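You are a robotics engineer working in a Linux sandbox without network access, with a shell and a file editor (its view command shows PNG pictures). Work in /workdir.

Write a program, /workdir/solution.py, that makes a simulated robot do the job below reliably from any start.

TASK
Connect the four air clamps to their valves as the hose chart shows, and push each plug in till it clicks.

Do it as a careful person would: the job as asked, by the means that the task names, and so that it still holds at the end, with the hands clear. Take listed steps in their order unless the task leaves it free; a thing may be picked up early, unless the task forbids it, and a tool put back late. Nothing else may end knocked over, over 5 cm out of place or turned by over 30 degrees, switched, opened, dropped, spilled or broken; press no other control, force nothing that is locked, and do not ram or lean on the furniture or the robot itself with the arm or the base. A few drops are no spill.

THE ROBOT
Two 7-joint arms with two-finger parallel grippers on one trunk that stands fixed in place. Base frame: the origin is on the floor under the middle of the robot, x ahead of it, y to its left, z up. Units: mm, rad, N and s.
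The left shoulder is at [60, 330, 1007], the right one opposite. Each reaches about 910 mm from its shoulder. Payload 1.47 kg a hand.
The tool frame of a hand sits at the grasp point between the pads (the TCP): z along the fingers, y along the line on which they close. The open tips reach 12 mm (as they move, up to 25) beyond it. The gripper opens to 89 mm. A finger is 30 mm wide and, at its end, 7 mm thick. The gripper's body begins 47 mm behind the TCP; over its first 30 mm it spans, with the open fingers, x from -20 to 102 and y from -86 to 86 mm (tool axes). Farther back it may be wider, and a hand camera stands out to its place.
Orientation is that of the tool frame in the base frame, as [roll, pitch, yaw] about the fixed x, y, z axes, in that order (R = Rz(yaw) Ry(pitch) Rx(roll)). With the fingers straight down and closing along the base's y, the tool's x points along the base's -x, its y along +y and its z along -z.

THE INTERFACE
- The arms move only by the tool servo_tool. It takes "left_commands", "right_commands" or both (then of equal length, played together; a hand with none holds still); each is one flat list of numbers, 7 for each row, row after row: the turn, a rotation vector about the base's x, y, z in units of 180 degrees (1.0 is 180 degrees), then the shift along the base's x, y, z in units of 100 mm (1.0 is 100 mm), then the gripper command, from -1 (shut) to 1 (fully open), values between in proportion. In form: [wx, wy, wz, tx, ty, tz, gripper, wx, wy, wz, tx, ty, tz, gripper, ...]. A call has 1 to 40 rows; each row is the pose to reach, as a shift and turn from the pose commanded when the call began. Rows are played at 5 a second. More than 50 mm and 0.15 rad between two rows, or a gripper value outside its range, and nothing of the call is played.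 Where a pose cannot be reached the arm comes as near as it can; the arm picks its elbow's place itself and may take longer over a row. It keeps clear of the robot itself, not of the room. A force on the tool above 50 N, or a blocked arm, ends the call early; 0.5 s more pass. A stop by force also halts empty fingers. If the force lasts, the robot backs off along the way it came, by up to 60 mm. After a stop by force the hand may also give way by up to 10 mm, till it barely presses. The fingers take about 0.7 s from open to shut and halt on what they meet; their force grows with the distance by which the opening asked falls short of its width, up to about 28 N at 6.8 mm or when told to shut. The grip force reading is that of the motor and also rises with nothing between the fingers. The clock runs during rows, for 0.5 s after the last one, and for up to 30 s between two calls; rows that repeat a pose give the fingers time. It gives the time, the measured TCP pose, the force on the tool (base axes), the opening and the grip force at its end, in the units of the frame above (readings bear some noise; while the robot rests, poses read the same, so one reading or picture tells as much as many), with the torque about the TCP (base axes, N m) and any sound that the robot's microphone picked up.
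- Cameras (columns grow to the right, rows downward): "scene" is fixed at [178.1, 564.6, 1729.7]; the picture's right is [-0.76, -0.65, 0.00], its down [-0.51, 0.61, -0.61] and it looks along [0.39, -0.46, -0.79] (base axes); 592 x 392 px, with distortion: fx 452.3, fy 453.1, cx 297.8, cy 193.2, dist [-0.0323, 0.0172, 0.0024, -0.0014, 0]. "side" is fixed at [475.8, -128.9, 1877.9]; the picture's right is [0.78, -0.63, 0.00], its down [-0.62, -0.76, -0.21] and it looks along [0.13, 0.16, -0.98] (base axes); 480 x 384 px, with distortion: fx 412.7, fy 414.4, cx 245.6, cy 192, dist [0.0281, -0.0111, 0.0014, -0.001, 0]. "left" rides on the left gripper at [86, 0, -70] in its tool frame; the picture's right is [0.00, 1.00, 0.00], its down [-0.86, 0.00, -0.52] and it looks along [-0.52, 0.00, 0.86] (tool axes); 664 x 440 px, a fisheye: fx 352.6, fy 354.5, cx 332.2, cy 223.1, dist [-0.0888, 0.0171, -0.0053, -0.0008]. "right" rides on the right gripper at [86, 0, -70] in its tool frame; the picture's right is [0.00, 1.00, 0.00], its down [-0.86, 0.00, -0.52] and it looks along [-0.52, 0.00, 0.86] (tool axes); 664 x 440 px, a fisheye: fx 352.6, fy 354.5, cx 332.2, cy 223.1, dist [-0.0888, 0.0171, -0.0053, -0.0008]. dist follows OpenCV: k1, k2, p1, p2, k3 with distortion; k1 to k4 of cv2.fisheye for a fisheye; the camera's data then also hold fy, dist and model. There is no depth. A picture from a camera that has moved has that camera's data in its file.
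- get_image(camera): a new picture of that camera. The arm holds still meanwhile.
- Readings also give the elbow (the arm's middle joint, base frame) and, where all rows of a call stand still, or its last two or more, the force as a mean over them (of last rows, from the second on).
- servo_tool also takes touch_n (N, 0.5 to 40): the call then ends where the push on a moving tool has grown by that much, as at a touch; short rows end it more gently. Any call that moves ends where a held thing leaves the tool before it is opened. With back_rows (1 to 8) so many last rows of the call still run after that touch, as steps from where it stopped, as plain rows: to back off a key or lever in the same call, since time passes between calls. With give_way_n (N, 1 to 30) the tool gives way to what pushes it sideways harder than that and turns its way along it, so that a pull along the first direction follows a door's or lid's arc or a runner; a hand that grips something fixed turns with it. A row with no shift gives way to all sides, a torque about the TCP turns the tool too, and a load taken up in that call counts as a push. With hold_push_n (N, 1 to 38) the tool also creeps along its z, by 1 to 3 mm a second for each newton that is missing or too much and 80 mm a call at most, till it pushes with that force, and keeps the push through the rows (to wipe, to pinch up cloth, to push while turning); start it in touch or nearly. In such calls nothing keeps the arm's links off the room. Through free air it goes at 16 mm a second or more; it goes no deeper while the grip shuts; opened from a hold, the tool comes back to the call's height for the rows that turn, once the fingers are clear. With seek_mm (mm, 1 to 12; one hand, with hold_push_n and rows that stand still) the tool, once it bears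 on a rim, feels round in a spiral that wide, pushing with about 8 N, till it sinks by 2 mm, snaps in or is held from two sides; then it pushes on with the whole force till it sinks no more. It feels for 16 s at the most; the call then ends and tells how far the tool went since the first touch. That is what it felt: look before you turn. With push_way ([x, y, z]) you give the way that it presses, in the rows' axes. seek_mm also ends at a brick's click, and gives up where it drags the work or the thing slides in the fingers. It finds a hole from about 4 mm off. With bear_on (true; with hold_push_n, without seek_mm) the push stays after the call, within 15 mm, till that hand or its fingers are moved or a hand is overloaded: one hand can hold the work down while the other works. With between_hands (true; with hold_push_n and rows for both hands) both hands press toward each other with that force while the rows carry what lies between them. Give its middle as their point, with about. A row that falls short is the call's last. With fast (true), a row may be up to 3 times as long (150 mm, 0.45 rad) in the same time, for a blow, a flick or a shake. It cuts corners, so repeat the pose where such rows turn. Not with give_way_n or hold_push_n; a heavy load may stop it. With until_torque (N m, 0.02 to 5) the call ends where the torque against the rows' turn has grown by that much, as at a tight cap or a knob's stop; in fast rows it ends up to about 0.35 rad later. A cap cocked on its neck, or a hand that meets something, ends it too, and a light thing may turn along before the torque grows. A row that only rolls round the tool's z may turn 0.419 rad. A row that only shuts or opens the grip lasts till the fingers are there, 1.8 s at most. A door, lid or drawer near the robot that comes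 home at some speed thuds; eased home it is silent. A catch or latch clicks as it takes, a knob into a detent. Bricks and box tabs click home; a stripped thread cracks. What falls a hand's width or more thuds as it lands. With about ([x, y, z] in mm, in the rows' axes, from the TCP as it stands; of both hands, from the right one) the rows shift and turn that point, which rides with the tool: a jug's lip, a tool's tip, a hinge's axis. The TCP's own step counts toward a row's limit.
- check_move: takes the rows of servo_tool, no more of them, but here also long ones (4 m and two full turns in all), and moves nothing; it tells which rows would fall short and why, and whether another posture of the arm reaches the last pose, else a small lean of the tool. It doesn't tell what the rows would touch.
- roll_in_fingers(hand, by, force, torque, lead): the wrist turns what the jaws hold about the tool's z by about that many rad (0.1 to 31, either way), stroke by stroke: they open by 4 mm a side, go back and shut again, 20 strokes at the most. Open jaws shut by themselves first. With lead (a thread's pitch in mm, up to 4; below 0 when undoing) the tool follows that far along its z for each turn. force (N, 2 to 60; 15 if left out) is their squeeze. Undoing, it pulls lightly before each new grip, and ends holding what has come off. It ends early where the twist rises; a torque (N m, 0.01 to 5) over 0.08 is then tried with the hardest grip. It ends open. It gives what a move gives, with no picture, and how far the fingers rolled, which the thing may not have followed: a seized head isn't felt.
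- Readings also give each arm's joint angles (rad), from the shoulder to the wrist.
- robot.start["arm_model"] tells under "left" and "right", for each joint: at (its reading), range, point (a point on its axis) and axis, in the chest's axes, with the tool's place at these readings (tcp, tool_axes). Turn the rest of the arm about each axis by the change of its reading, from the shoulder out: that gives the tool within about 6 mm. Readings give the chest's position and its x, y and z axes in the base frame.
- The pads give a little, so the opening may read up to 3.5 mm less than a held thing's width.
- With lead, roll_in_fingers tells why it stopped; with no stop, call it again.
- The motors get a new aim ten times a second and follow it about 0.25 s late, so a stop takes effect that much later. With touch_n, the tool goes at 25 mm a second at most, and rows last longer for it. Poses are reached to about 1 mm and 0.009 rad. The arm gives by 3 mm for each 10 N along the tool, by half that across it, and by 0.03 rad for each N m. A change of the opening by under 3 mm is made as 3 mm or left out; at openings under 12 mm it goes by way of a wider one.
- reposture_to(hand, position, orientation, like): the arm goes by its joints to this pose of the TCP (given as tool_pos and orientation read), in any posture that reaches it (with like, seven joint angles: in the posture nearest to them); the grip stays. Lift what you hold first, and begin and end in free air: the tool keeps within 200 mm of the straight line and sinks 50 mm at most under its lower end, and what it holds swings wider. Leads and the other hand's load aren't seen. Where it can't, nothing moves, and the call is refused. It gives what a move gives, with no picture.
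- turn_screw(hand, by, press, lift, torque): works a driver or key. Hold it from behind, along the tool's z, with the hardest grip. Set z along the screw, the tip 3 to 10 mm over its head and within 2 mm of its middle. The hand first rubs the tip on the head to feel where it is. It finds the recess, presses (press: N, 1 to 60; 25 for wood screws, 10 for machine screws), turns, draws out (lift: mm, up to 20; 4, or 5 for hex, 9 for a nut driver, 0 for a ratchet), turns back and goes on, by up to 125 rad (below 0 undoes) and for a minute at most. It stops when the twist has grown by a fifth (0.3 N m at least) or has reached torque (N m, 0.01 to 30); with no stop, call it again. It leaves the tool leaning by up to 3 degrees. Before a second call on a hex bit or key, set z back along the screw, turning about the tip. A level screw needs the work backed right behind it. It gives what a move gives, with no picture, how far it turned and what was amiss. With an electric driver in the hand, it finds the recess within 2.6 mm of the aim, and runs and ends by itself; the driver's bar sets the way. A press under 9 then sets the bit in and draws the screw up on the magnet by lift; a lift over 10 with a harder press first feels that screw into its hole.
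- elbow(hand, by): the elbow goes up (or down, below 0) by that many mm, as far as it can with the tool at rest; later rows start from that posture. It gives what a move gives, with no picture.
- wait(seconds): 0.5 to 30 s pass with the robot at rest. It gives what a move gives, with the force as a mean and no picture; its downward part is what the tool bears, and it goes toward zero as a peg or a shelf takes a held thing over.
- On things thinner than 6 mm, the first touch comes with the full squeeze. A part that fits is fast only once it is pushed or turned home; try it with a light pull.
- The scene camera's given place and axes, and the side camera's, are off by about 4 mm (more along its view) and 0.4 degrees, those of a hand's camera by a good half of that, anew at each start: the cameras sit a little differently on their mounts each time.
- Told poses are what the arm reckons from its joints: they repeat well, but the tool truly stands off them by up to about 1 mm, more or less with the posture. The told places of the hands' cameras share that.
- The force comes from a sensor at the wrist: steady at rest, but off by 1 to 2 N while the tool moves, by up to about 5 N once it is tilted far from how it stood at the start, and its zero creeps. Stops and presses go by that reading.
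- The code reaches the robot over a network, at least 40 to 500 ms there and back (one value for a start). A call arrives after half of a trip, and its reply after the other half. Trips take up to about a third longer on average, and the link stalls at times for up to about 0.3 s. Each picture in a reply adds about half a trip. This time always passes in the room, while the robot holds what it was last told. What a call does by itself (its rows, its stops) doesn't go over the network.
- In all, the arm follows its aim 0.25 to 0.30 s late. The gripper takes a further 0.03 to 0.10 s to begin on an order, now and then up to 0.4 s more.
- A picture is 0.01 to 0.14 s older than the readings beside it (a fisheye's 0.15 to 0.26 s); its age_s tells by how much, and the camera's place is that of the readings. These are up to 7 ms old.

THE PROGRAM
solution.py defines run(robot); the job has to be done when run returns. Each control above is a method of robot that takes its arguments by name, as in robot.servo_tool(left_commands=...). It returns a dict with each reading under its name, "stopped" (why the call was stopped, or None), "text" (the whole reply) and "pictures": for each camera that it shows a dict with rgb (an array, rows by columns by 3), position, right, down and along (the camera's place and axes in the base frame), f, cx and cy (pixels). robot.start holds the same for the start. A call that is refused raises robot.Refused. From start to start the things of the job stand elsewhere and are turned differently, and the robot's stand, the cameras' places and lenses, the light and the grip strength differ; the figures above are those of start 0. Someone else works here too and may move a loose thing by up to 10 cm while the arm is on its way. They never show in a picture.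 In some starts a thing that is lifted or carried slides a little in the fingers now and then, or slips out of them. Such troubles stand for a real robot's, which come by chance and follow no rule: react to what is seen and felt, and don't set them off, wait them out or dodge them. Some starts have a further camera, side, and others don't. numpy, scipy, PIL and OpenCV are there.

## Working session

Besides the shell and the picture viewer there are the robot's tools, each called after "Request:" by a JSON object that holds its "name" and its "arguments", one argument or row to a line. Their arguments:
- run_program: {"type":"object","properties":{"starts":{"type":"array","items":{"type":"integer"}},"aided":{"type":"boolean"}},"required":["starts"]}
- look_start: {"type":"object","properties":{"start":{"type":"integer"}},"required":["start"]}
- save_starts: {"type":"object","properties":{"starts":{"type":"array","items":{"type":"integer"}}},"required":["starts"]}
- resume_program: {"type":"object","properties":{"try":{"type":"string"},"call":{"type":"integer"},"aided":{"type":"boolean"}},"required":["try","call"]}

Start 0 reads:
time: 0.0
left_tool_pos: [338.0, 619.4, 1026.2]
left_orientation: [3.142, 0.0, 3.142]
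left_force: [0.0, 0.0, 0.0]
left_moment: [0.0, 0.0, 0.0]
left_width: 88.7
left_grasp_force: 0.0
left_joint angles: [-0.958, -0.264, 0.134, 2.142, 0.037, 1.26, 2.304]
left_elbow: [51.0, 305.0, 1303.0]
right_tool_pos: [429.2, -173.6, 1040.1]
right_orientation: [-3.14, 0.0, -3.142]
right_force: [0.0, 0.0, 0.0]
right_moment: [0.0, 0.0, 0.0]
right_width: 88.7
right_grasp_force: 0.2
right_joint angles: [1.435, -0.44, -0.857, 2.091, -0.337, 1.361, -2.442]
right_elbow: [86.0, -427.9, 1287.0]
chest position: [0.1, -0.2, 1006.7]
chest axes: [[1.0, -0.0004, 0.0], [0.0004, 1.0, 0.0], [0.0, 0.0, 1.0]]
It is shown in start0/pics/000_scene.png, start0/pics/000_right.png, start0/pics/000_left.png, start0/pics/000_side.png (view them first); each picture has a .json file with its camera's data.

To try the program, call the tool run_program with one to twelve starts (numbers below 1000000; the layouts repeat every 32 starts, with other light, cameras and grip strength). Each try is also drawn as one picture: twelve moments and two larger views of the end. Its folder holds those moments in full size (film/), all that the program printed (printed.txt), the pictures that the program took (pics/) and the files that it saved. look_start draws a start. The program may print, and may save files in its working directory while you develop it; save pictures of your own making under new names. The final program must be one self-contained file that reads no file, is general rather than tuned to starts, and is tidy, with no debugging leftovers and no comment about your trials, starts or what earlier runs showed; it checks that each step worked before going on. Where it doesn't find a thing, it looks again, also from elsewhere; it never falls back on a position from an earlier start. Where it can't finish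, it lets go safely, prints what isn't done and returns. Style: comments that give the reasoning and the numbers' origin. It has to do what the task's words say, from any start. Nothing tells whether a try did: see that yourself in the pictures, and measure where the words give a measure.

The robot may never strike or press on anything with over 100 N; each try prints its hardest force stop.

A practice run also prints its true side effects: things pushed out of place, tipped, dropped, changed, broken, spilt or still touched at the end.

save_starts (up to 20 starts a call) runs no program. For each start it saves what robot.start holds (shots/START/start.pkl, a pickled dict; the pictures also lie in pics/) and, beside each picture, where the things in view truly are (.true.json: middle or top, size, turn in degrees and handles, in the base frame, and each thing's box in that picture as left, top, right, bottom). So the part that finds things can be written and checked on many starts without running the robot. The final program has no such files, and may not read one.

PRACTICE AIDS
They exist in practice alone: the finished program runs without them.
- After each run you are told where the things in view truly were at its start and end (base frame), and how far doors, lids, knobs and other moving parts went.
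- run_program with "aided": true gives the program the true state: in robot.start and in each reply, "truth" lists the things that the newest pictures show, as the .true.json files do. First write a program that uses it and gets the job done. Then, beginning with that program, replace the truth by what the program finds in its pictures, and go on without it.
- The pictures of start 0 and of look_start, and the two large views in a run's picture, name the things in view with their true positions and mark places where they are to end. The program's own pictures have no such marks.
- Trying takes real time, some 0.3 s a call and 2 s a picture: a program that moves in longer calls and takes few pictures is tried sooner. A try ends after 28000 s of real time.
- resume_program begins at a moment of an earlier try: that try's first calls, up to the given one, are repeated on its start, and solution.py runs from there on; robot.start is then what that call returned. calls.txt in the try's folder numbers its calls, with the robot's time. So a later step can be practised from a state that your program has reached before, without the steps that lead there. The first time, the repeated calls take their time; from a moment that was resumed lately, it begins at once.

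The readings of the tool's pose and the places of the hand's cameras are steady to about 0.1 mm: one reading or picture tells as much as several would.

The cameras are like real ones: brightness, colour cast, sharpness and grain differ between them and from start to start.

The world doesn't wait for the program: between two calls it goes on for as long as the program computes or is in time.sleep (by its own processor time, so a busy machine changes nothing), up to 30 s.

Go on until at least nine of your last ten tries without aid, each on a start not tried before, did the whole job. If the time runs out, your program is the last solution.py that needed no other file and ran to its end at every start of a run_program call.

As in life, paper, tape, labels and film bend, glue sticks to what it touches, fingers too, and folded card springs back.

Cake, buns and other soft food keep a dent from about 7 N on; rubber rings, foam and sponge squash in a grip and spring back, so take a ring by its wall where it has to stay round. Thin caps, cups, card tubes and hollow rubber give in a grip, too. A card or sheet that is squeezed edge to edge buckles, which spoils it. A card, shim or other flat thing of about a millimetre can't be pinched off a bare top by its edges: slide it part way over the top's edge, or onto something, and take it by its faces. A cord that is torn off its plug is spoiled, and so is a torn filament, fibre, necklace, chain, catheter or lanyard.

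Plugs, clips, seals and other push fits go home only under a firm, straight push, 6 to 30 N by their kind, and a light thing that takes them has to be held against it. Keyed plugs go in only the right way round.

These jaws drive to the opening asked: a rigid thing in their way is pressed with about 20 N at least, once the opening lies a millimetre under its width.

```bash
cd /workdir; ls -laR . | head -50; cat start0/pics/*.json; nproc; free -g; python3 -c "import cv2, scipy, numpy; print(cv2.__version__, scipy.__version__, numpy.__version__)"; pip list 2>/dev/null
```

```text
.:
total 16
drwxr-xr-x  4 agent agent 4096 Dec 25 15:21 .
drwxr-xr-x 22 root  root  4096 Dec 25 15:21 ..
drwxr-xr-x  2 agent agent 4096 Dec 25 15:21 pics
drwxr-xr-x  3 agent agent 4096 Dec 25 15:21 start0

./pics:
total 8
drwxr-xr-x 2 agent agent 4096 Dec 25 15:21 .
drwxr-xr-x 4 agent agent 4096 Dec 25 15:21 ..

./start0:
total 12
drwxr-xr-x 3 agent agent 4096 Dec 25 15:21 .
drwxr-xr-x 4 agent agent 4096 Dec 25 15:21 ..
drwxr-xr-x 2 agent agent 4096 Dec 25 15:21 pics

./start0/pics:
total 1420
drwxr-xr-x 2 agent agent   4096 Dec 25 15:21 .
drwxr-xr-x 3 agent agent   4096 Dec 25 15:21 ..
-rw-r--r-- 1 agent agent    272 Jan  1  1970 000_left.json
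-rw-r--r-- 1 agent agent 344121 Jan  1  1970 000_left.png
-rw-r--r-- 1 agent agent    274 Jan  1  1970 000_right.json
-rw-r--r-- 1 agent agent 419460 Jan  1  1970 000_right.png
-rw-r--r-- 1 agent agent    274 Jan  1  1970 000_scene.json
-rw-r--r-- 1 agent agent 328276 Jan  1  1970 000_scene.png
-rw-r--r-- 1 agent agent    275 Jan  1  1970 000_side.json
-rw-r--r-- 1 agent agent 326326 Jan  1  1970 000_side.png
{"position": [252.2, 618.7, 1096.7], "right": [0.0016, 1.0, 0.0008], "down": [0.8558, -0.0018, 0.5174], "along": [0.5174, -0.0001, -0.8558], "f": 352.6, "cx": 332.2, "cy": 223.1, "fy": 354.5, "dist": [-0.0888, 0.0171, -0.0053, -0.0008], "model": "fisheye", "age_s": 0.214}{"position": [342.9, -173.0, 1110.0], "right": [0.0014, 1.0, -0.0009], "down": [0.8559, -0.0008, 0.5172], "along": [0.5172, -0.0016, -0.8559], "f": 352.6, "cx": 332.2, "cy": 223.1, "fy": 354.5, "dist": [-0.0888, 0.0171, -0.0053, -0.0008], "model": "fisheye", "age_s": 0.202}{"position": [178.1, 564.6, 1729.7], "right": [-0.763, -0.6464, 0.0], "down": [-0.513, 0.6056, -0.6084], "along": [0.3932, -0.4642, -0.7937], "f": 452.3, "cx": 297.8, "cy": 193.2, "fy": 453.1, "dist": [-0.0323, 0.0172, 0.0024, -0.0014, 0], "model": "radial", "age_s": 0.056}{"position": [475.8, -128.9, 1877.9], "right": [0.7762, -0.6304, 0.0], "down": [-0.6164, -0.7589, -0.2101], "along": [0.1325, 0.1631, -0.9777], "f": 412.7, "cx": 245.6, "cy": 192.0, "fy": 414.4, "dist": [0.0281, -0.0111, 0.0014, -0.001, 0], "model": "radial", "age_s": 0.107}2
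               total        used        free      shared  buff/cache   available
Mem:               3           0           3           0           0           3
Swap:              0           0           0
4.12.0 1.16.1 2.3.5
```

View /workdir/start0/pics/000_scene.png

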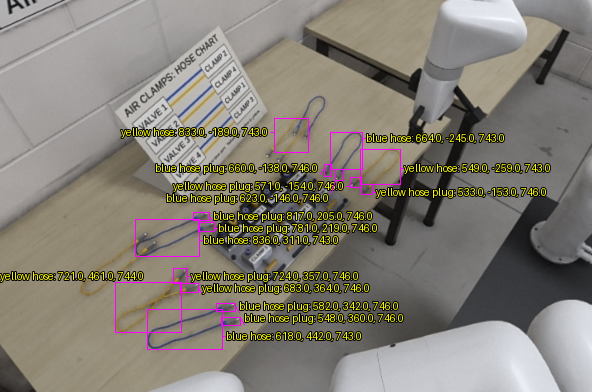

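View /workdir/start0/pics/000_right.png

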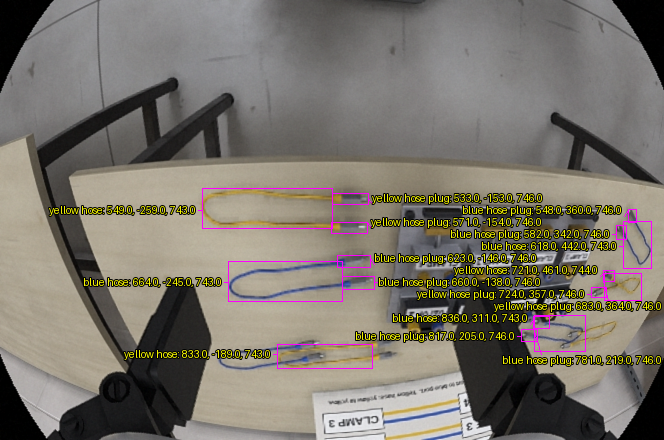

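View /workdir/start0/pics/000_left.png

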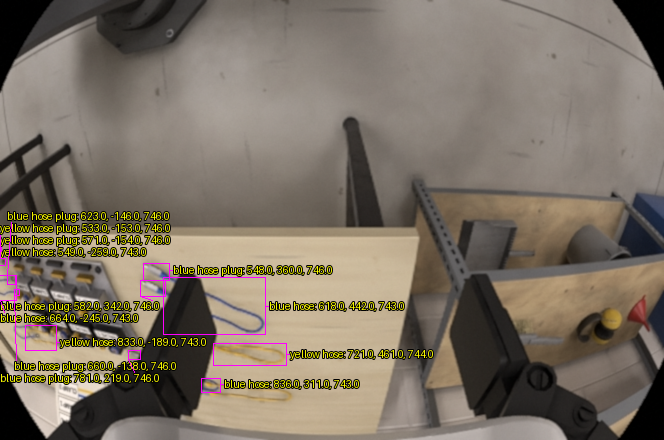

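View /workdir/start0/pics/000_side.png

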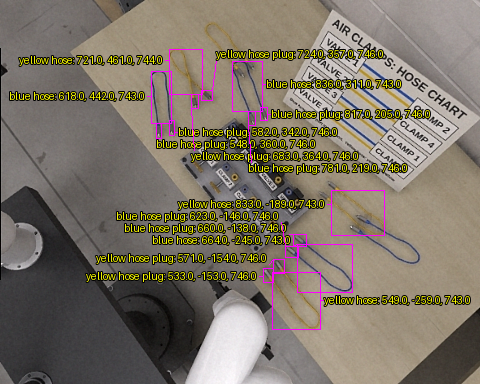

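Request:
{"name": "save_starts", "arguments": {
  "starts": [0,1,2,3,4,5,6,7,8,9,10,11,12,13,14,15]
}}

```text
shots/0: start.pkl, pics/000_scene.true.json, pics/000_right.true.json, pics/000_left.true.json, pics/000_side.true.json
shots/1: start.pkl, pics/000_scene.true.json, pics/000_right.true.json, pics/000_left.true.json, pics/000_side.true.json
shots/2: start.pkl, pics/000_scene.true.json, pics/000_right.true.json, pics/000_left.true.json, pics/000_side.true.json
shots/3: start.pkl, pics/000_scene.true.json, pics/000_right.true.json, pics/000_left.true.json, pics/000_side.true.json
shots/4: start.pkl, pics/000_scene.true.json, pics/000_right.true.json, pics/000_left.true.json, pics/000_side.true.json
shots/5: start.pkl, pics/000_scene.true.json, pics/000_right.true.json, pics/000_left.true.json, pics/000_side.true.json
shots/6: start.pkl, pics/000_scene.true.json, pics/000_right.true.json, pics/000_left.true.json, pics/000_side.true.json
shots/7: start.pkl, pics/000_scene.true.json, pics/000_right.true.json, pics/000_left.true.json, pics/000_side.true.json
shots/8: start.pkl, pics/000_scene.true.json, pics/000_right.true.json, pics/000_left.true.json, pics/000_side.true.json
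shots/9: start.pkl, pics/000_scene.true.json, pics/000_right.true.json, pics/000_left.true.json, pics/000_side.true.json
shots/10: start.pkl, pics/000_scene.true.json, pics/000_right.true.json, pics/000_left.true.json, pics/000_side.true.json
shots/11: start.pkl, pics/000_scene.true.json, pics/000_right.true.json, pics/000_left.true.json, pics/000_side.true.json
shots/12: start.pkl, pics/000_scene.true.json, pics/000_right.true.json, pics/000_left.true.json, pics/000_side.true.json
shots/13: start.pkl, pics/000_scene.true.json, pics/000_right.true.json, pics/000_left.true.json, pics/000_side.true.json
shots/14: start.pkl, pics/000_scene.true.json, pics/000_right.true.json, pics/000_left.true.json, pics/000_side.true.json
shots/15: start.pkl, pics/000_scene.true.json, pics/000_right.true.json, pics/000_left.true.json, pics/000_side.true.json
```

Request:
{"name": "save_starts", "arguments": {
  "starts": [16,17,18,19,20,21,22,23,24,25,26,27,28,29,30,31]
}}

```text
shots/16: start.pkl, pics/000_scene.true.json, pics/000_right.true.json, pics/000_left.true.json, pics/000_side.true.json
shots/17: start.pkl, pics/000_scene.true.json, pics/000_right.true.json, pics/000_left.true.json, pics/000_side.true.json
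shots/18: start.pkl, pics/000_scene.true.json, pics/000_right.true.json, pics/000_left.true.json, pics/000_side.true.json
shots/19: start.pkl, pics/000_scene.true.json, pics/000_right.true.json, pics/000_left.true.json, pics/000_side.true.json
shots/20: start.pkl, pics/000_scene.true.json, pics/000_right.true.json, pics/000_left.true.json, pics/000_side.true.json
shots/21: start.pkl, pics/000_scene.true.json, pics/000_right.true.json, pics/000_left.true.json, pics/000_side.true.json
shots/22: start.pkl, pics/000_scene.true.json, pics/000_right.true.json, pics/000_left.true.json, pics/000_side.true.json
shots/23: start.pkl, pics/000_scene.true.json, pics/000_right.true.json, pics/000_left.true.json, pics/000_side.true.json
shots/24: start.pkl, pics/000_scene.true.json, pics/000_right.true.json, pics/000_left.true.json, pics/000_side.true.json
shots/25: start.pkl, pics/000_scene.true.json, pics/000_right.true.json, pics/000_left.true.json, pics/000_side.true.json
shots/26: start.pkl, pics/000_scene.true.json, pics/000_right.true.json, pics/000_left.true.json, pics/000_side.true.json
shots/27: start.pkl, pics/000_scene.true.json, pics/000_right.true.json, pics/000_left.true.json, pics/000_side.true.json
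shots/28: start.pkl, pics/000_scene.true.json, pics/000_right.true.json, pics/000_left.true.json, pics/000_side.true.json
shots/29: start.pkl, pics/000_scene.true.json, pics/000_right.true.json, pics/000_left.true.json, pics/000_side.true.json
shots/30: start.pkl, pics/000_scene.true.json, pics/000_right.true.json, pics/000_left.true.json, pics/000_side.true.json
shots/31: start.pkl, pics/000_scene.true.json, pics/000_right.true.json, pics/000_left.true.json, pics/000_side.true.json
```

```bash
cd /workdir; ls shots/0 shots/0/pics; cat shots/0/pics/000_side.true.json; echo; python3 -c "
import pickle
s=pickle.load(open('shots/0/start.pkl','rb'))
for k,v in s.items():
    if k=='pictures':
        for c,p in v.items(): print(c,{a:(b if a!='rgb' else b.shape) for a,b in p.items()})
    else: print(k,':',v)
"
```

```text
shots/0:
pics
start.pkl

shots/0/pics:
000_left.json
000_left.png
000_left.true.json
000_right.json
000_right.png
000_right.true.json
000_scene.json
000_scene.png
000_scene.true.json
000_side.json
000_side.png
000_side.true.json
{"time_s": 0.0, "things": [{"name": "blue hose", "centre": [618.0, 442.0, 743.0], "corners": [[591.0, 360.0, 746.0], [668.0, 497.0, 742.0], [640.0, 514.0, 742.0], [558.0, 377.0, 746.0]], "top_z": 746.0, "box": [151, 71, 171, 123]}, {"name": "blue hose plug", "centre": [582.0, 342.0, 746.0], "size": [11.0, 13.0, 44.0], "yaw": 105.0, "tilt": 90, "foot_top_z": [740.0, 751.0], "box": [169, 120, 174, 135]}, {"name": "blue hose plug", "centre": [548.0, 360.0, 746.0], "size": [11.0, 13.0, 44.0], "yaw": 52.0, "tilt": 90, "foot_top_z": [740.0, 751.0], "box": [156, 123, 161, 138]}, {"name": "yellow hose", "centre": [549.0, -259.0, 743.0], "corners": [[536.0, -332.0, 742.0], [565.0, -327.0, 742.0], [571.0, -174.0, 746.0], [533.0, -172.0, 746.0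]], "top_z": 746.0, "box": [272, 272, 320, 329]}, {"name": "yellow hose plug", "centre": [571.0, -154.0, 746.0], "size": [11.0, 13.0, 44.0], "yaw": 88.0, "tilt": 90, "foot_top_z": [740.0, 751.0], "box": [273, 259, 284, 273]}, {"name": "yellow hose plug", "centre": [533.0, -153.0, 746.0], "size": [11.0, 13.0, 44.0], "yaw": 88.0, "tilt": 90, "foot_top_z": [740.0, 751.0], "box": [263, 268, 273, 282]}, {"name": "blue hose", "centre": [664.0, -245.0, 743.0], "corners": [[669.0, -318.0, 742.0], [693.0, -311.0, 742.0], [664.0, -157.0, 746.0], [627.0, -166.0, 746.0]], "top_z": 746.0, "box": [297, 244, 352, 292]}, {"name": "blue hose plug", "centre": [660.0, -138.0, 746.0], "size": [11.0, 13.0, 44.0], "yaw": 102.0, "tilt": 90, "foot_top_z": [740.0, 751.0], "box": [293, 234, 306, 246]}, {"name": "blue hose plug", "centre": [623.0, -146.0, 746.0], "size": [11.0, 13.0, 44.0], "yaw": 102.0, "tilt": 90, "foot_top_z": [740.0, 751.0], "box": [285, 246, 298, 257]}, {"name": "yellow hose", "centre": [721.0, 461.0, 744.0], "corners": [[722.0, 377.0, 745.0], [749.0, 528.0, 742.0], [723.0, 535.0, 742.0], [691.0, 382.0, 746.0]], "top_z": 748.0, "box": [169, 49, 202, 94]}, {"name": "yellow hose plug", "centre": [724.0, 357.0, 746.0], "size": [11.0, 13.0, 44.0], "yaw": -84.0, "tilt": 93, "foot_top_z": [739.0, 753.0], "box": [201, 90, 212, 100]}, {"name": "yellow hose plug", "centre": [683.0, 364.0, 746.0], "size": [11.0, 13.0, 44.0], "yaw": -109.0, "tilt": 90, "foot_top_z": [740.0, 751.0], "box": [191, 94, 198, 108]}, {"name": "blue hose", "centre": [836.0, 311.0, 743.0], "corners": [[824.0, 224.0, 746.0], [876.0, 373.0, 742.0], [846.0, 386.0, 742.0], [788.0, 237.0, 746.0]], "top_z": 746.0, "box": [232, 61, 262, 111]}, {"name": "blue hose plug", "centre": [817.0, 205.0, 746.0], "size": [11.0, 13.0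, 44.0], "yaw": 3.0, "tilt": 90, "foot_top_z": [740.0, 751.0], "box": [260, 107, 267, 120]}, {"name": "blue hose plug", "centre": [781.0, 219.0, 746.0], "size": [11.0, 13.0, 44.0], "yaw": 41.0, "tilt": 90, "foot_top_z": [740.0, 751.0], "box": [248, 111, 255, 125]}, {"name": "yellow hose", "centre": [833.0, -189.0, 743.0], "corners": [[837.0, -263.0, 742.0], [865.0, -252.0, 742.0], [834.0, -102.0, 746.0], [797.0, -109.0, 746.0]], "top_z": 746.0, "box": [331, 190, 384, 235]}]}
stopped : None
text : time: 0.0
left_tool_pos: [338.0, 619.4, 1026.2]
left_orientation: [3.142, 0.0, 3.142]
left_force: [0.0, 0.0, 0.0]
left_moment: [0.0, 0.0, 0.0]
left_width: 88.7
left_grasp_force: 0.0
left_joint angles: [-0.958, -0.264, 0.134, 2.142, 0.037, 1.26, 2.304]
left_elbow: [51.0, 305.0, 1303.0]
right_tool_pos: [429.2, -173.6, 1040.1]
right_orientation: [-3.14, 0.0, -3.142]
right_force: [0.0, 0.0, 0.0]
right_moment: [0.0, 0.0, 0.0]
right_width: 88.7
right_grasp_force: 0.2
right_joint angles: [1.435, -0.44, -0.857, 2.091, -0.337, 1.361, -2.442]
right_elbow: [86.0, -427.9, 1287.0]
chest position: [0.1, -0.2, 1006.7]
chest axes: [[1.0, -0.0004, 0.0], [0.0004, 1.0, 0.0], [0.0, 0.0, 1.0]]
time : 0.0
left_tool_pos : [338.0, 619.4, 1026.2]
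left_orientation : [3.142, 0.0, 3.142]
left_force : [0.0, 0.0, 0.0]
left_moment : [0.0, 0.0, 0.0]
left_width : 88.7
left_grasp_force : 0.0
left_joint angles : [-0.958, -0.264, 0.134, 2.142, 0.037, 1.26, 2.304]
left_elbow : [51.0, 305.0, 1303.0]
right_tool_pos : [429.2, -173.6, 1040.1]
right_orientation : [-3.14, 0.0, -3.142]
right_force : [0.0, 0.0, 0.0]
right_moment : [0.0, 0.0, 0.0]
right_width : 88.7
right_grasp_force : 0.2
right_joint angles : [1.435, -0.44, -0.857, 2.091, -0.337, 1.361, -2.442]
right_elbow : [86.0, -427.9, 1287.0]
chest position : [0.1, -0.2, 1006.7]
chest axes : [[1.0, -0.0004, 0.0], [0.0004, 1.0, 0.0], [0.0, 0.0, 1.0]]
scene {'position': array([ 178.1,  564.6, 1729.7]), 'right': array([-0.763 , -0.6464,  0.    ]), 'down': array([-0.513 ,  0.6056, -0.6084]), 'along': array([ 0.3932, -0.4642, -0.7937]), 'f': 452.3, 'cx': 297.8, 'cy': 193.2, 'fy': 453.1, 'dist': array([-0.0323,  0.0172,  0.0024, -0.0014,  0.    ]), 'model': 'radial', 'age_s': 0.056, 'rgb': (392, 592, 3)}
right {'position': array([ 342.9, -173. , 1110. ]), 'right': array([ 1.4e-03,  1.0e+00, -9.0e-04]), 'down': array([ 8.559e-01, -8.000e-04,  5.172e-01]), 'along': array([ 0.5172, -0.0016, -0.8559]), 'f': 352.6, 'cx': 332.2, 'cy': 223.1, 'fy': 354.5, 'dist': array([-0.0888,  0.0171, -0.0053, -0.0008]), 'model': 'fisheye', 'age_s': 0.202, 'rgb': (440, 664, 3)}
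left {'position': array([ 252.2,  618.7, 1096.7]), 'right': array([1.6e-03, 1.0e+00, 8.0e-04]), 'down': array([ 0.8558, -0.0018,  0.5174]), 'along': array([ 5.174e-01, -1.000e-04, -8.558e-01]), 'f': 352.6, 'cx': 332.2, 'cy': 223.1, 'fy': 354.5, 'dist': array([-0.0888,  0.0171, -0.0053, -0.0008]), 'model': 'fisheye', 'age_s': 0.214, 'rgb': (440, 664, 3)}
side {'position': array([ 475.8, -128.9, 1877.9]), 'right': array([ 0.7762, -0.6304,  0.    ]), 'down': array([-0.6164, -0.7589, -0.2101]), 'along': array([ 0.1325,  0.1631, -0.9777]), 'f': 412.7, 'cx': 245.6, 'cy': 192.0, 'fy': 414.4, 'dist': array([ 0.0281, -0.0111,  0.0014, -0.001 ,  0.    ]), 'model': 'radial', 'age_s': 0.107, 'rgb': (384, 480, 3)}
arm_model : {'left': {'at': [-0.95784, -0.26372, 0.13526, 2.14152, 0.037, 1.26083, 2.30331], 'range': [[-3.05433, 3.05433], [-2.02458, 2.05949], [-3.05433, 3.05433], [-0.05236, 3.15905], [-3.05433, 3.05433], [-1.65806, 3.10669], [-3.05433, 3.05433]], 'point': [[60.0, 330.0, 0.0], [60.0, 330.0, 0.0], [16.1, 267.5, 282.9], [50.7, 304.5, 296.4], [286.8, 562.7, 266.0], [286.8, 562.7, 266.0], [337.7, 619.3, 169.1]], 'axis': [[0.0, 0.0, -1.0], [-0.8179, 0.5754, 0.0], [0.15, 0.2132, -0.9654], [-0.7356, 0.6766, 0.0351], [-0.637, -0.7083, 0.3042], [-0.7436, 0.6686, -0.0001], [-0.0007, -0.0005, 1.0]], 'slides': [False, False, False, False, False, False, False], 'tcp': [337.8, 619.4, 19.3], 'tool_axes': [[-1.0, -0.0001, -0.0007], [-0.0001, 1.0, 0.0005], [0.0007, 0.0005, -1.0]]}, 'right': {'at': [1.43484, -0.4393, -0.85713, 2.09125, -0.33615, 1.36136, -2.44189], 'range': [[-3.05433, 3.05433], [-2.02458, 2.05949], [-3.05433, 3.05433], [-0.05236, 3.15905], [-3.05433, 3.05433], [-1.65806, 3.10669], [-3.05433, 3.05433]], 'point': [[60.0, -330.0, 0.0], [60.0, -330.0, 0.0], [43.1, -453.5, 265.2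], [86.7, -428.0, 279.8], [371.0, -221.9, 280.0], [371.0, -221.9, 280.0], [429.1, -173.1, 182.9]], 'axis': [[0.0, 0.0, 1.0], [-0.9908, 0.1355, 0.0], [-0.0576, -0.4214, 0.905], [-0.5559, 0.7665, 0.3216], [0.7481, 0.63, -0.2085], [-0.6443, 0.7648, -0.0011], [0.0003, -0.0012, -1.0]], 'slides': [False, False, False, False, False, False, False], 'tcp': [429.2, -173.3, 33.1], 'tool_axes': [[-1.0, -0.0004, -0.0003], [-0.0004, 1.0, -0.0012], [0.0003, -0.0012, -1.0]]}}
```

```bash
cd /workdir; mkdir -p v; cat > up.py <<'E'
import sys,cv2
# up.py in out scale [l t r b]
im=cv2.imread(sys.argv[1]); s=float(sys.argv[3])
if len(sys.argv)>4:
    l,t,r,b=map(int,sys.argv[4:8]); im=im[t:b,l:r]
cv2.imwrite(sys.argv[2],cv2.resize(im,None,fx=s,fy=s,interpolation=cv2.INTER_CUBIC))
E
python3 up.py shots/0/pics/000_scene.png v/a.png 2.5; python3 up.py shots/0/pics/000_right.png v/b.png 4 360 150 664 440;  python3 up.py shots/0/pics/000_side.png v/c.png 3
```

```text
(no output)
```

View /workdir/v/a.png

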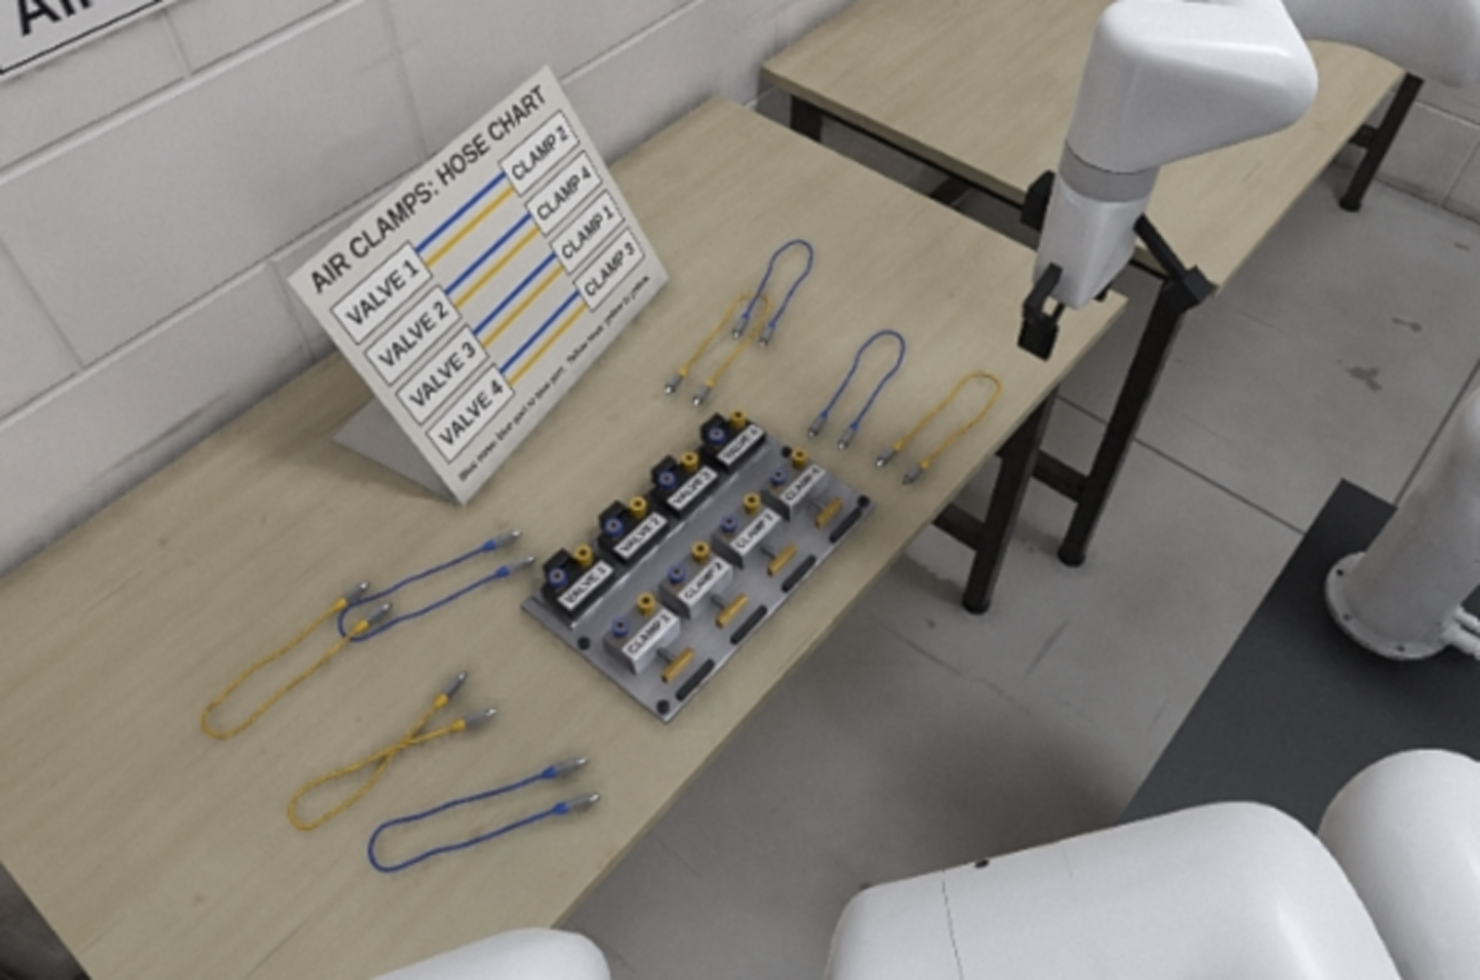

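View /workdir/v/b.png

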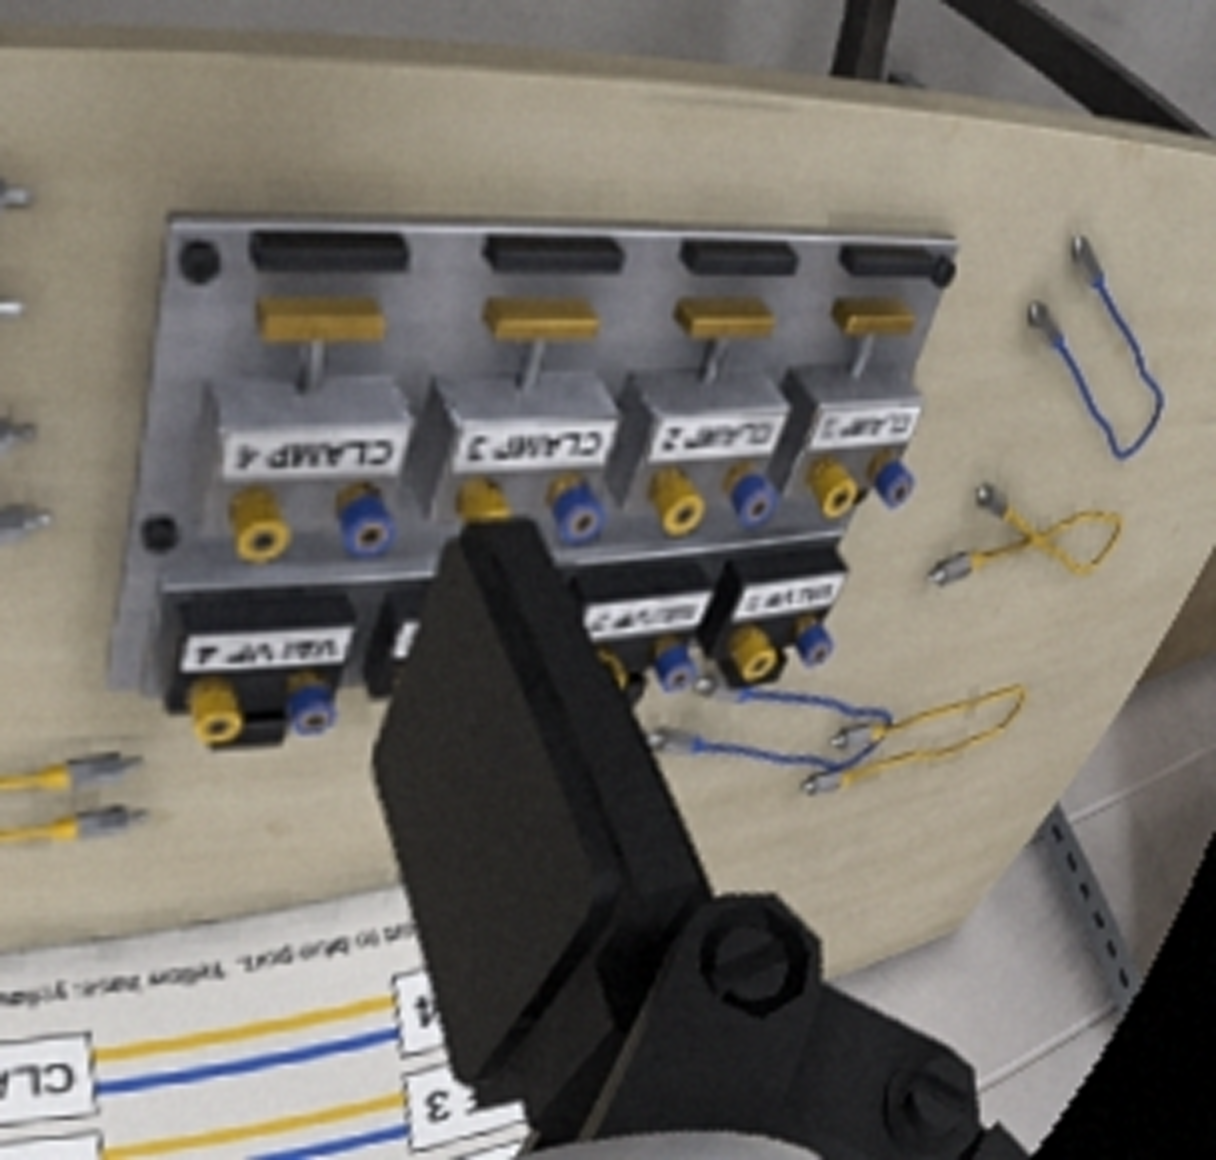

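View /workdir/v/c.png

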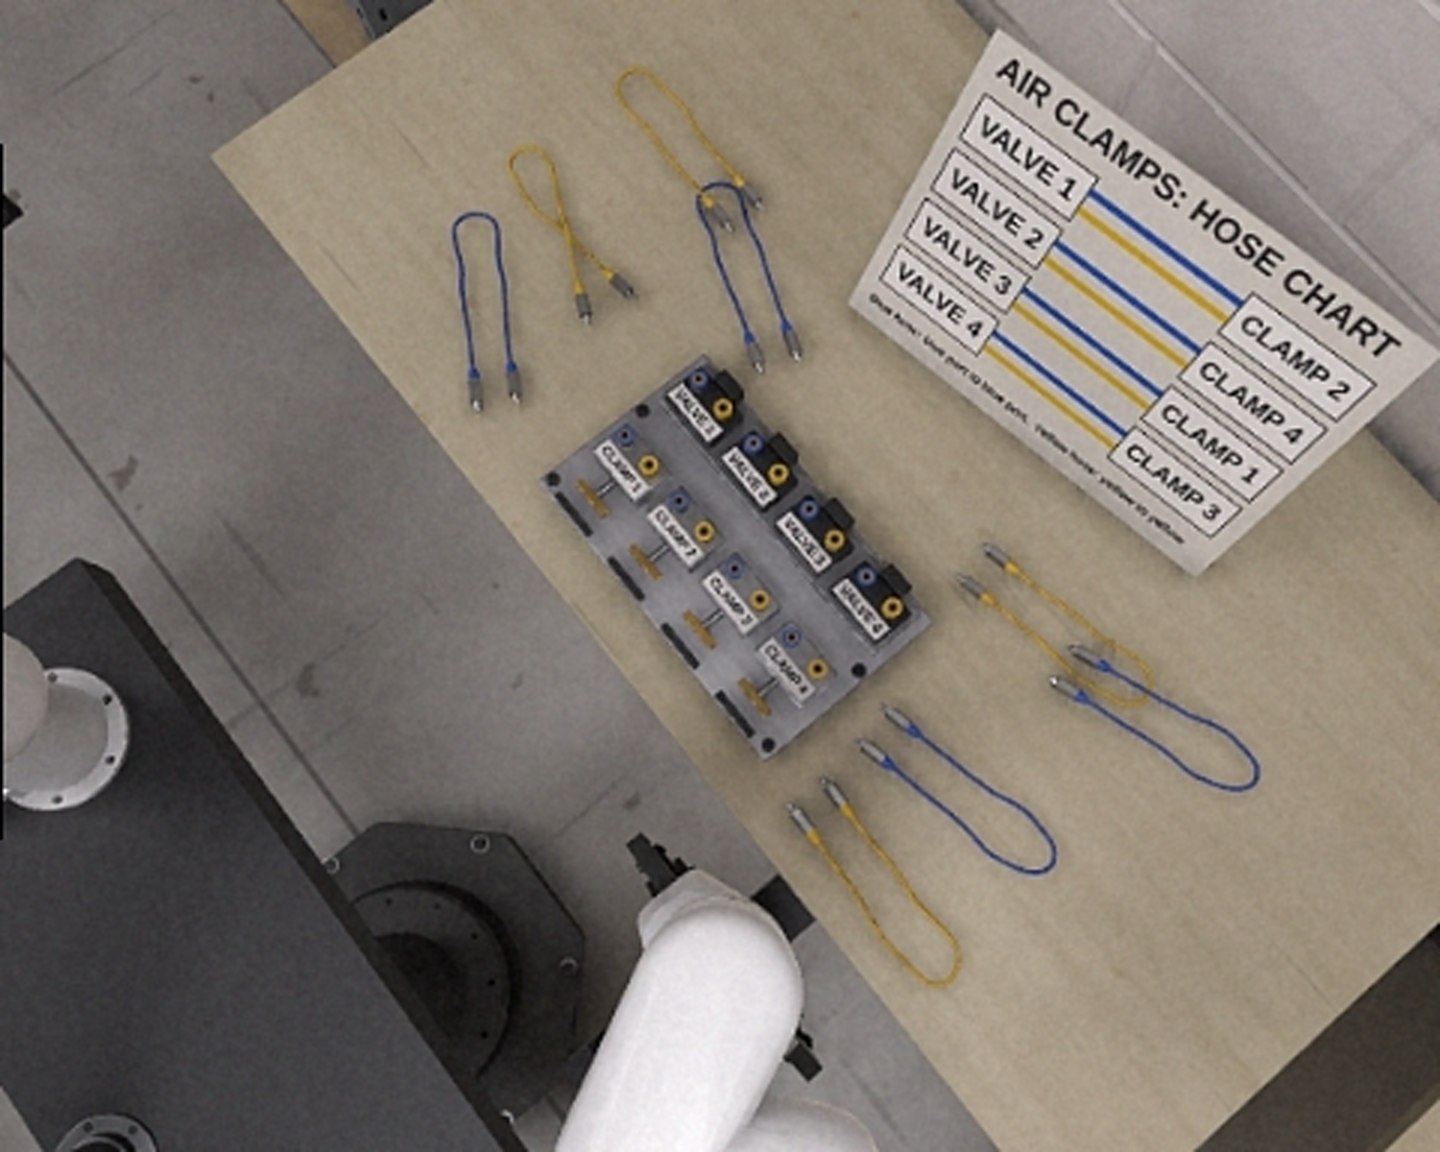

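```bash
cd /workdir; cat > mont.py <<'E'
import sys,cv2,numpy as np
def montage(ims,cols,out=None):
    h=max(i.shape[0] for i in ims); w=max(i.shape[1] for i in ims)
    rows=(len(ims)+cols-1)//cols
    M=np.zeros((rows*h,cols*w,3),np.uint8)
    for k,i in enumerate(ims):
        M[k//cols*h:k//cols*h+i.shape[0],k%cols*w:k%cols*w+i.shape[1]]=i
    if out: cv2.imwrite(out,M)
    return M
if __name__=='__main__':
    montage([cv2.imread(p) for p in sys.argv[3:]],int(sys.argv[2]),sys.argv[1])
E
python3 mont.py v/a.png 3 shots/{1,2,3,4,5,6,7,8,9,10,11,12}/pics/000_scene.png; ls shots/*/pics/000_side.png | wc -l
python3 - <<'E'
import pickle,json,numpy as np
for i in range(32):
    s=pickle.load(open(f'shots/{i}/start.pkl','rb'))
    print(i,s['left_tool_pos'],s['right_tool_pos'],s['chest position'],{c:p['rgb'].shape[:2] for c,p in s['pictures'].items()},s['pictures']['scene']['position'],s['pictures']['left']['f'])
E
```

```text
32
0 [338.0, 619.4, 1026.2] [429.2, -173.6, 1040.1] [0.1, -0.2, 1006.7] {'scene': (392, 592), 'right': (440, 664), 'left': (440, 664), 'side': (384, 480)} [ 178.1  564.6 1729.7] 352.6
1 [370.6, 127.2, 1092.2] [382.1, -260.4, 1096.8] [-0.2, -0.1, 1007.1] {'scene': (392, 592), 'right': (440, 664), 'left': (440, 664), 'side': (384, 480)} [ 217.2  696.6 1866.9] 352.6
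2 [440.2, 143.2, 1001.7] [424.4, -297.0, 1030.5] [-0.0, 0.0, 1007.0] {'scene': (392, 592), 'right': (440, 664), 'left': (440, 664), 'side': (384, 480)} [ 444.5  610.7 1491.6] 352.6
3 [434.2, 160.5, 1014.0] [404.6, -224.4, 1090.0] [-0.0, -0.0, 1007.2] {'scene': (392, 592), 'right': (440, 664), 'left': (440, 664), 'side': (384, 480)} [ 424.8 -567.7 1604.2] 352.6
4 [433.1, 163.7, 1055.4] [421.6, -191.6, 1077.1] [0.0, -0.0, 1007.1] {'scene': (392, 592), 'right': (440, 664), 'left': (440, 664), 'side': (384, 480)} [ 299.7 -910.8 1779. ] 352.6
5 [381.4, 569.1, 1091.2] [417.2, -200.7, 1064.5] [-0.1, -0.1, 1007.0] {'scene': (392, 592), 'right': (440, 664), 'left': (440, 664), 'side': (384, 480)} [ 201.3  513.1 1766. ] 352.6
6 [358.5, 597.1, 1087.4] [420.7, -193.4, 1074.4] [-0.0, 0.1, 1007.0] {'scene': (392, 592), 'right': (440, 664), 'left': (440, 664), 'side': (384, 480)} [ 149.5 -878.7 2319.4] 352.6
7 [409.0, 526.6, 1077.6] [380.4, -264.0, 1107.1] [0.0, -0.1, 1006.8] {'scene': (392, 592), 'right': (440, 664), 'left': (440, 664), 'side': (384, 480)} [ 345.6  634.6 1712.3] 352.6
8 [412.3, 210.0, 1056.3] [409.7, -215.3, 1074.1] [0.1, 0.1, 1006.9] {'scene': (392, 592), 'right': (440, 664), 'left': (440, 664), 'side': (384, 480)} [ 445.3 -574.4 1565.9] 352.6
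9 [423.3, 186.9, 1070.7] [397.6, -237.0, 1042.8] [0.2, -0.0, 1006.7] {'scene': (392, 592), 'right': (440, 664), 'left': (440, 664), 'side': (384, 480)} [  339.3 -1102.5  1543.2] 352.6
10 [446.7, 672.2, 1009.8] [342.7, -190.9, 1107.3] [-0.0, 0.1, 1007.0] {'scene': (392, 592), 'right': (440, 664), 'left': (440, 664), 'side': (384, 480)} [ 414.6 -945.8 1621.3] 352.6
11 [408.0, 527.9, 1089.4] [419.7, -329.5, 1036.8] [0.0, -0.0, 1007.0] {'scene': (392, 592), 'right': (440, 664), 'left': (440, 664), 'side': (384, 480)} [ 416.  -909.3 1945.8] 352.6
12 [464.1, 651.4, 1100.9] [391.1, -248.0, 1107.2] [0.0, -0.1, 1007.1] {'scene': (392, 592), 'right': (440, 664), 'left': (440, 664), 'side': (384, 480)} [ 245.6  660.3 1712.7] 352.6
13 [435.1, 156.1, 1020.9] [520.9, -305.6, 1025.6] [0.1, 0.0, 1007.1] {'scene': (392, 592), 'right': (440, 664), 'left': (440, 664), 'side': (384, 480)} [ 273.5  692.9 1393.7] 352.6
14 [379.1, 571.9, 1079.9] [418.4, -197.5, 1087.8] [-0.0, -0.1, 1007.1] {'scene': (392, 592), 'right': (440, 664), 'left': (440, 664), 'side': (384, 480)} [ 565.9  931.  1496. ] 352.6
15 [378.0, 573.9, 1095.7] [385.5, -256.0, 1067.8] [-0.0, -0.2, 1007.0] {'scene': (392, 592), 'right': (440, 664), 'left': (440, 664), 'side': (384, 480)} [ 360.6 -638.7 1575.6] 352.6
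16 [470.1, 643.4, 1028.1] [420.6, -193.4, 1049.5] [-0.0, -0.0, 1006.9] {'scene': (392, 592), 'right': (440, 664), 'left': (440, 664), 'side': (384, 480)} [ 458.4 -552.8 1682.7] 352.6
17 [468.9, 645.0, 1031.0] [421.1, -191.3, 1064.3] [0.0, 0.1, 1006.9] {'scene': (392, 592), 'right': (440, 664), 'left': (440, 664), 'side': (384, 480)} [ 400.9 -591.9 1679.2] 352.6
18 [419.4, 195.9, 1026.9] [424.3, -184.9, 1058.4] [-0.1, -0.2, 1006.9] {'scene': (392, 592), 'right': (440, 664), 'left': (440, 664), 'side': (384, 480)} [ 390.8  671.2 1583.6] 352.6
19 [379.6, 571.6, 1091.4] [414.4, -205.3, 1062.5] [0.1, 0.1, 1007.1] {'scene': (392, 592), 'right': (440, 664), 'left': (440, 664), 'side': (384, 480)} [ 419.6 -776.1 1433.7] 352.6
20 [396.3, 548.5, 1096.5] [404.8, -223.9, 1089.2] [0.1, -0.1, 1007.1] {'scene': (392, 592), 'right': (440, 664), 'left': (440, 664), 'side': (384, 480)} [ 399.4 -768.4 1533.8] 352.6
21 [482.8, 626.6, 1032.5] [384.6, -257.4, 1107.6] [0.1, -0.0, 1007.1] {'scene': (392, 592), 'right': (440, 664), 'left': (440, 664), 'side': (384, 480)} [ 519.5 -607.4 1683.2] 352.6
22 [422.9, 187.2, 1032.8] [411.3, -211.6, 1094.4] [0.1, 0.0, 1007.0] {'scene': (392, 592), 'right': (440, 664), 'left': (440, 664), 'side': (384, 480)} [ 281.5  671.9 1978.3] 352.6
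23 [445.6, 126.4, 1002.1] [392.1, -245.7, 1077.3] [-0.0, 0.1, 1006.9] {'scene': (392, 592), 'right': (440, 664), 'left': (440, 664), 'side': (384, 480)} [ 309.7 -976.4 1716.7] 352.6
24 [434.8, 158.9, 1069.0] [433.7, -162.4, 1019.7] [0.1, 0.0, 1007.0] {'scene': (392, 592), 'right': (440, 664), 'left': (440, 664), 'side': (384, 480)} [ 588.1 -599.7 1624.9] 352.6
25 [467.5, 647.2, 1015.7] [425.4, -182.4, 1031.6] [0.1, -0.0, 1006.9] {'scene': (392, 592), 'right': (440, 664), 'left': (440, 664), 'side': (384, 480)} [ 473.5 -627.4 1646.4] 352.6
26 [381.6, 569.7, 1077.8] [402.9, -227.6, 1066.6] [0.2, -0.0, 1007.0] {'scene': (392, 592), 'right': (440, 664), 'left': (440, 664), 'side': (384, 480)} [ 412.7  660.2 1756.1] 352.6
27 [439.9, 143.1, 1038.1] [395.1, -240.7, 1098.2] [0.0, 0.2, 1007.0] {'scene': (392, 592), 'right': (440, 664), 'left': (440, 664), 'side': (384, 480)} [  158.9 -1301.8  1852.1] 352.6
28 [378.6, 572.9, 1072.6] [422.5, -189.3, 1062.1] [-0.1, -0.1, 1007.0] {'scene': (392, 592), 'right': (440, 664), 'left': (440, 664), 'side': (384, 480)} [  -61.4 -1745.6  2052.4] 352.6
29 [452.7, 665.0, 1048.1] [406.7, -220.7, 1041.2] [-0.1, -0.2, 1007.1] {'scene': (392, 592), 'right': (440, 664), 'left': (440, 664), 'side': (384, 480)} [ 494.6 1187.6 1794.3] 352.6
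30 [494.8, 93.7, 1063.2] [533.1, -347.3, 1009.9] [-0.2, -0.2, 1007.0] {'scene': (392, 592), 'right': (440, 664), 'left': (440, 664), 'side': (384, 480)} [1066.2  450.1 1561.1] 352.6
31 [344.5, 185.9, 1105.2] [362.7, -147.9, 1104.2] [-0.0, -0.1, 1007.0] {'scene': (392, 592), 'right': (440, 664), 'left': (440, 664), 'side': (384, 480)} [ 334.3 -456.2 1602.1] 352.6
```

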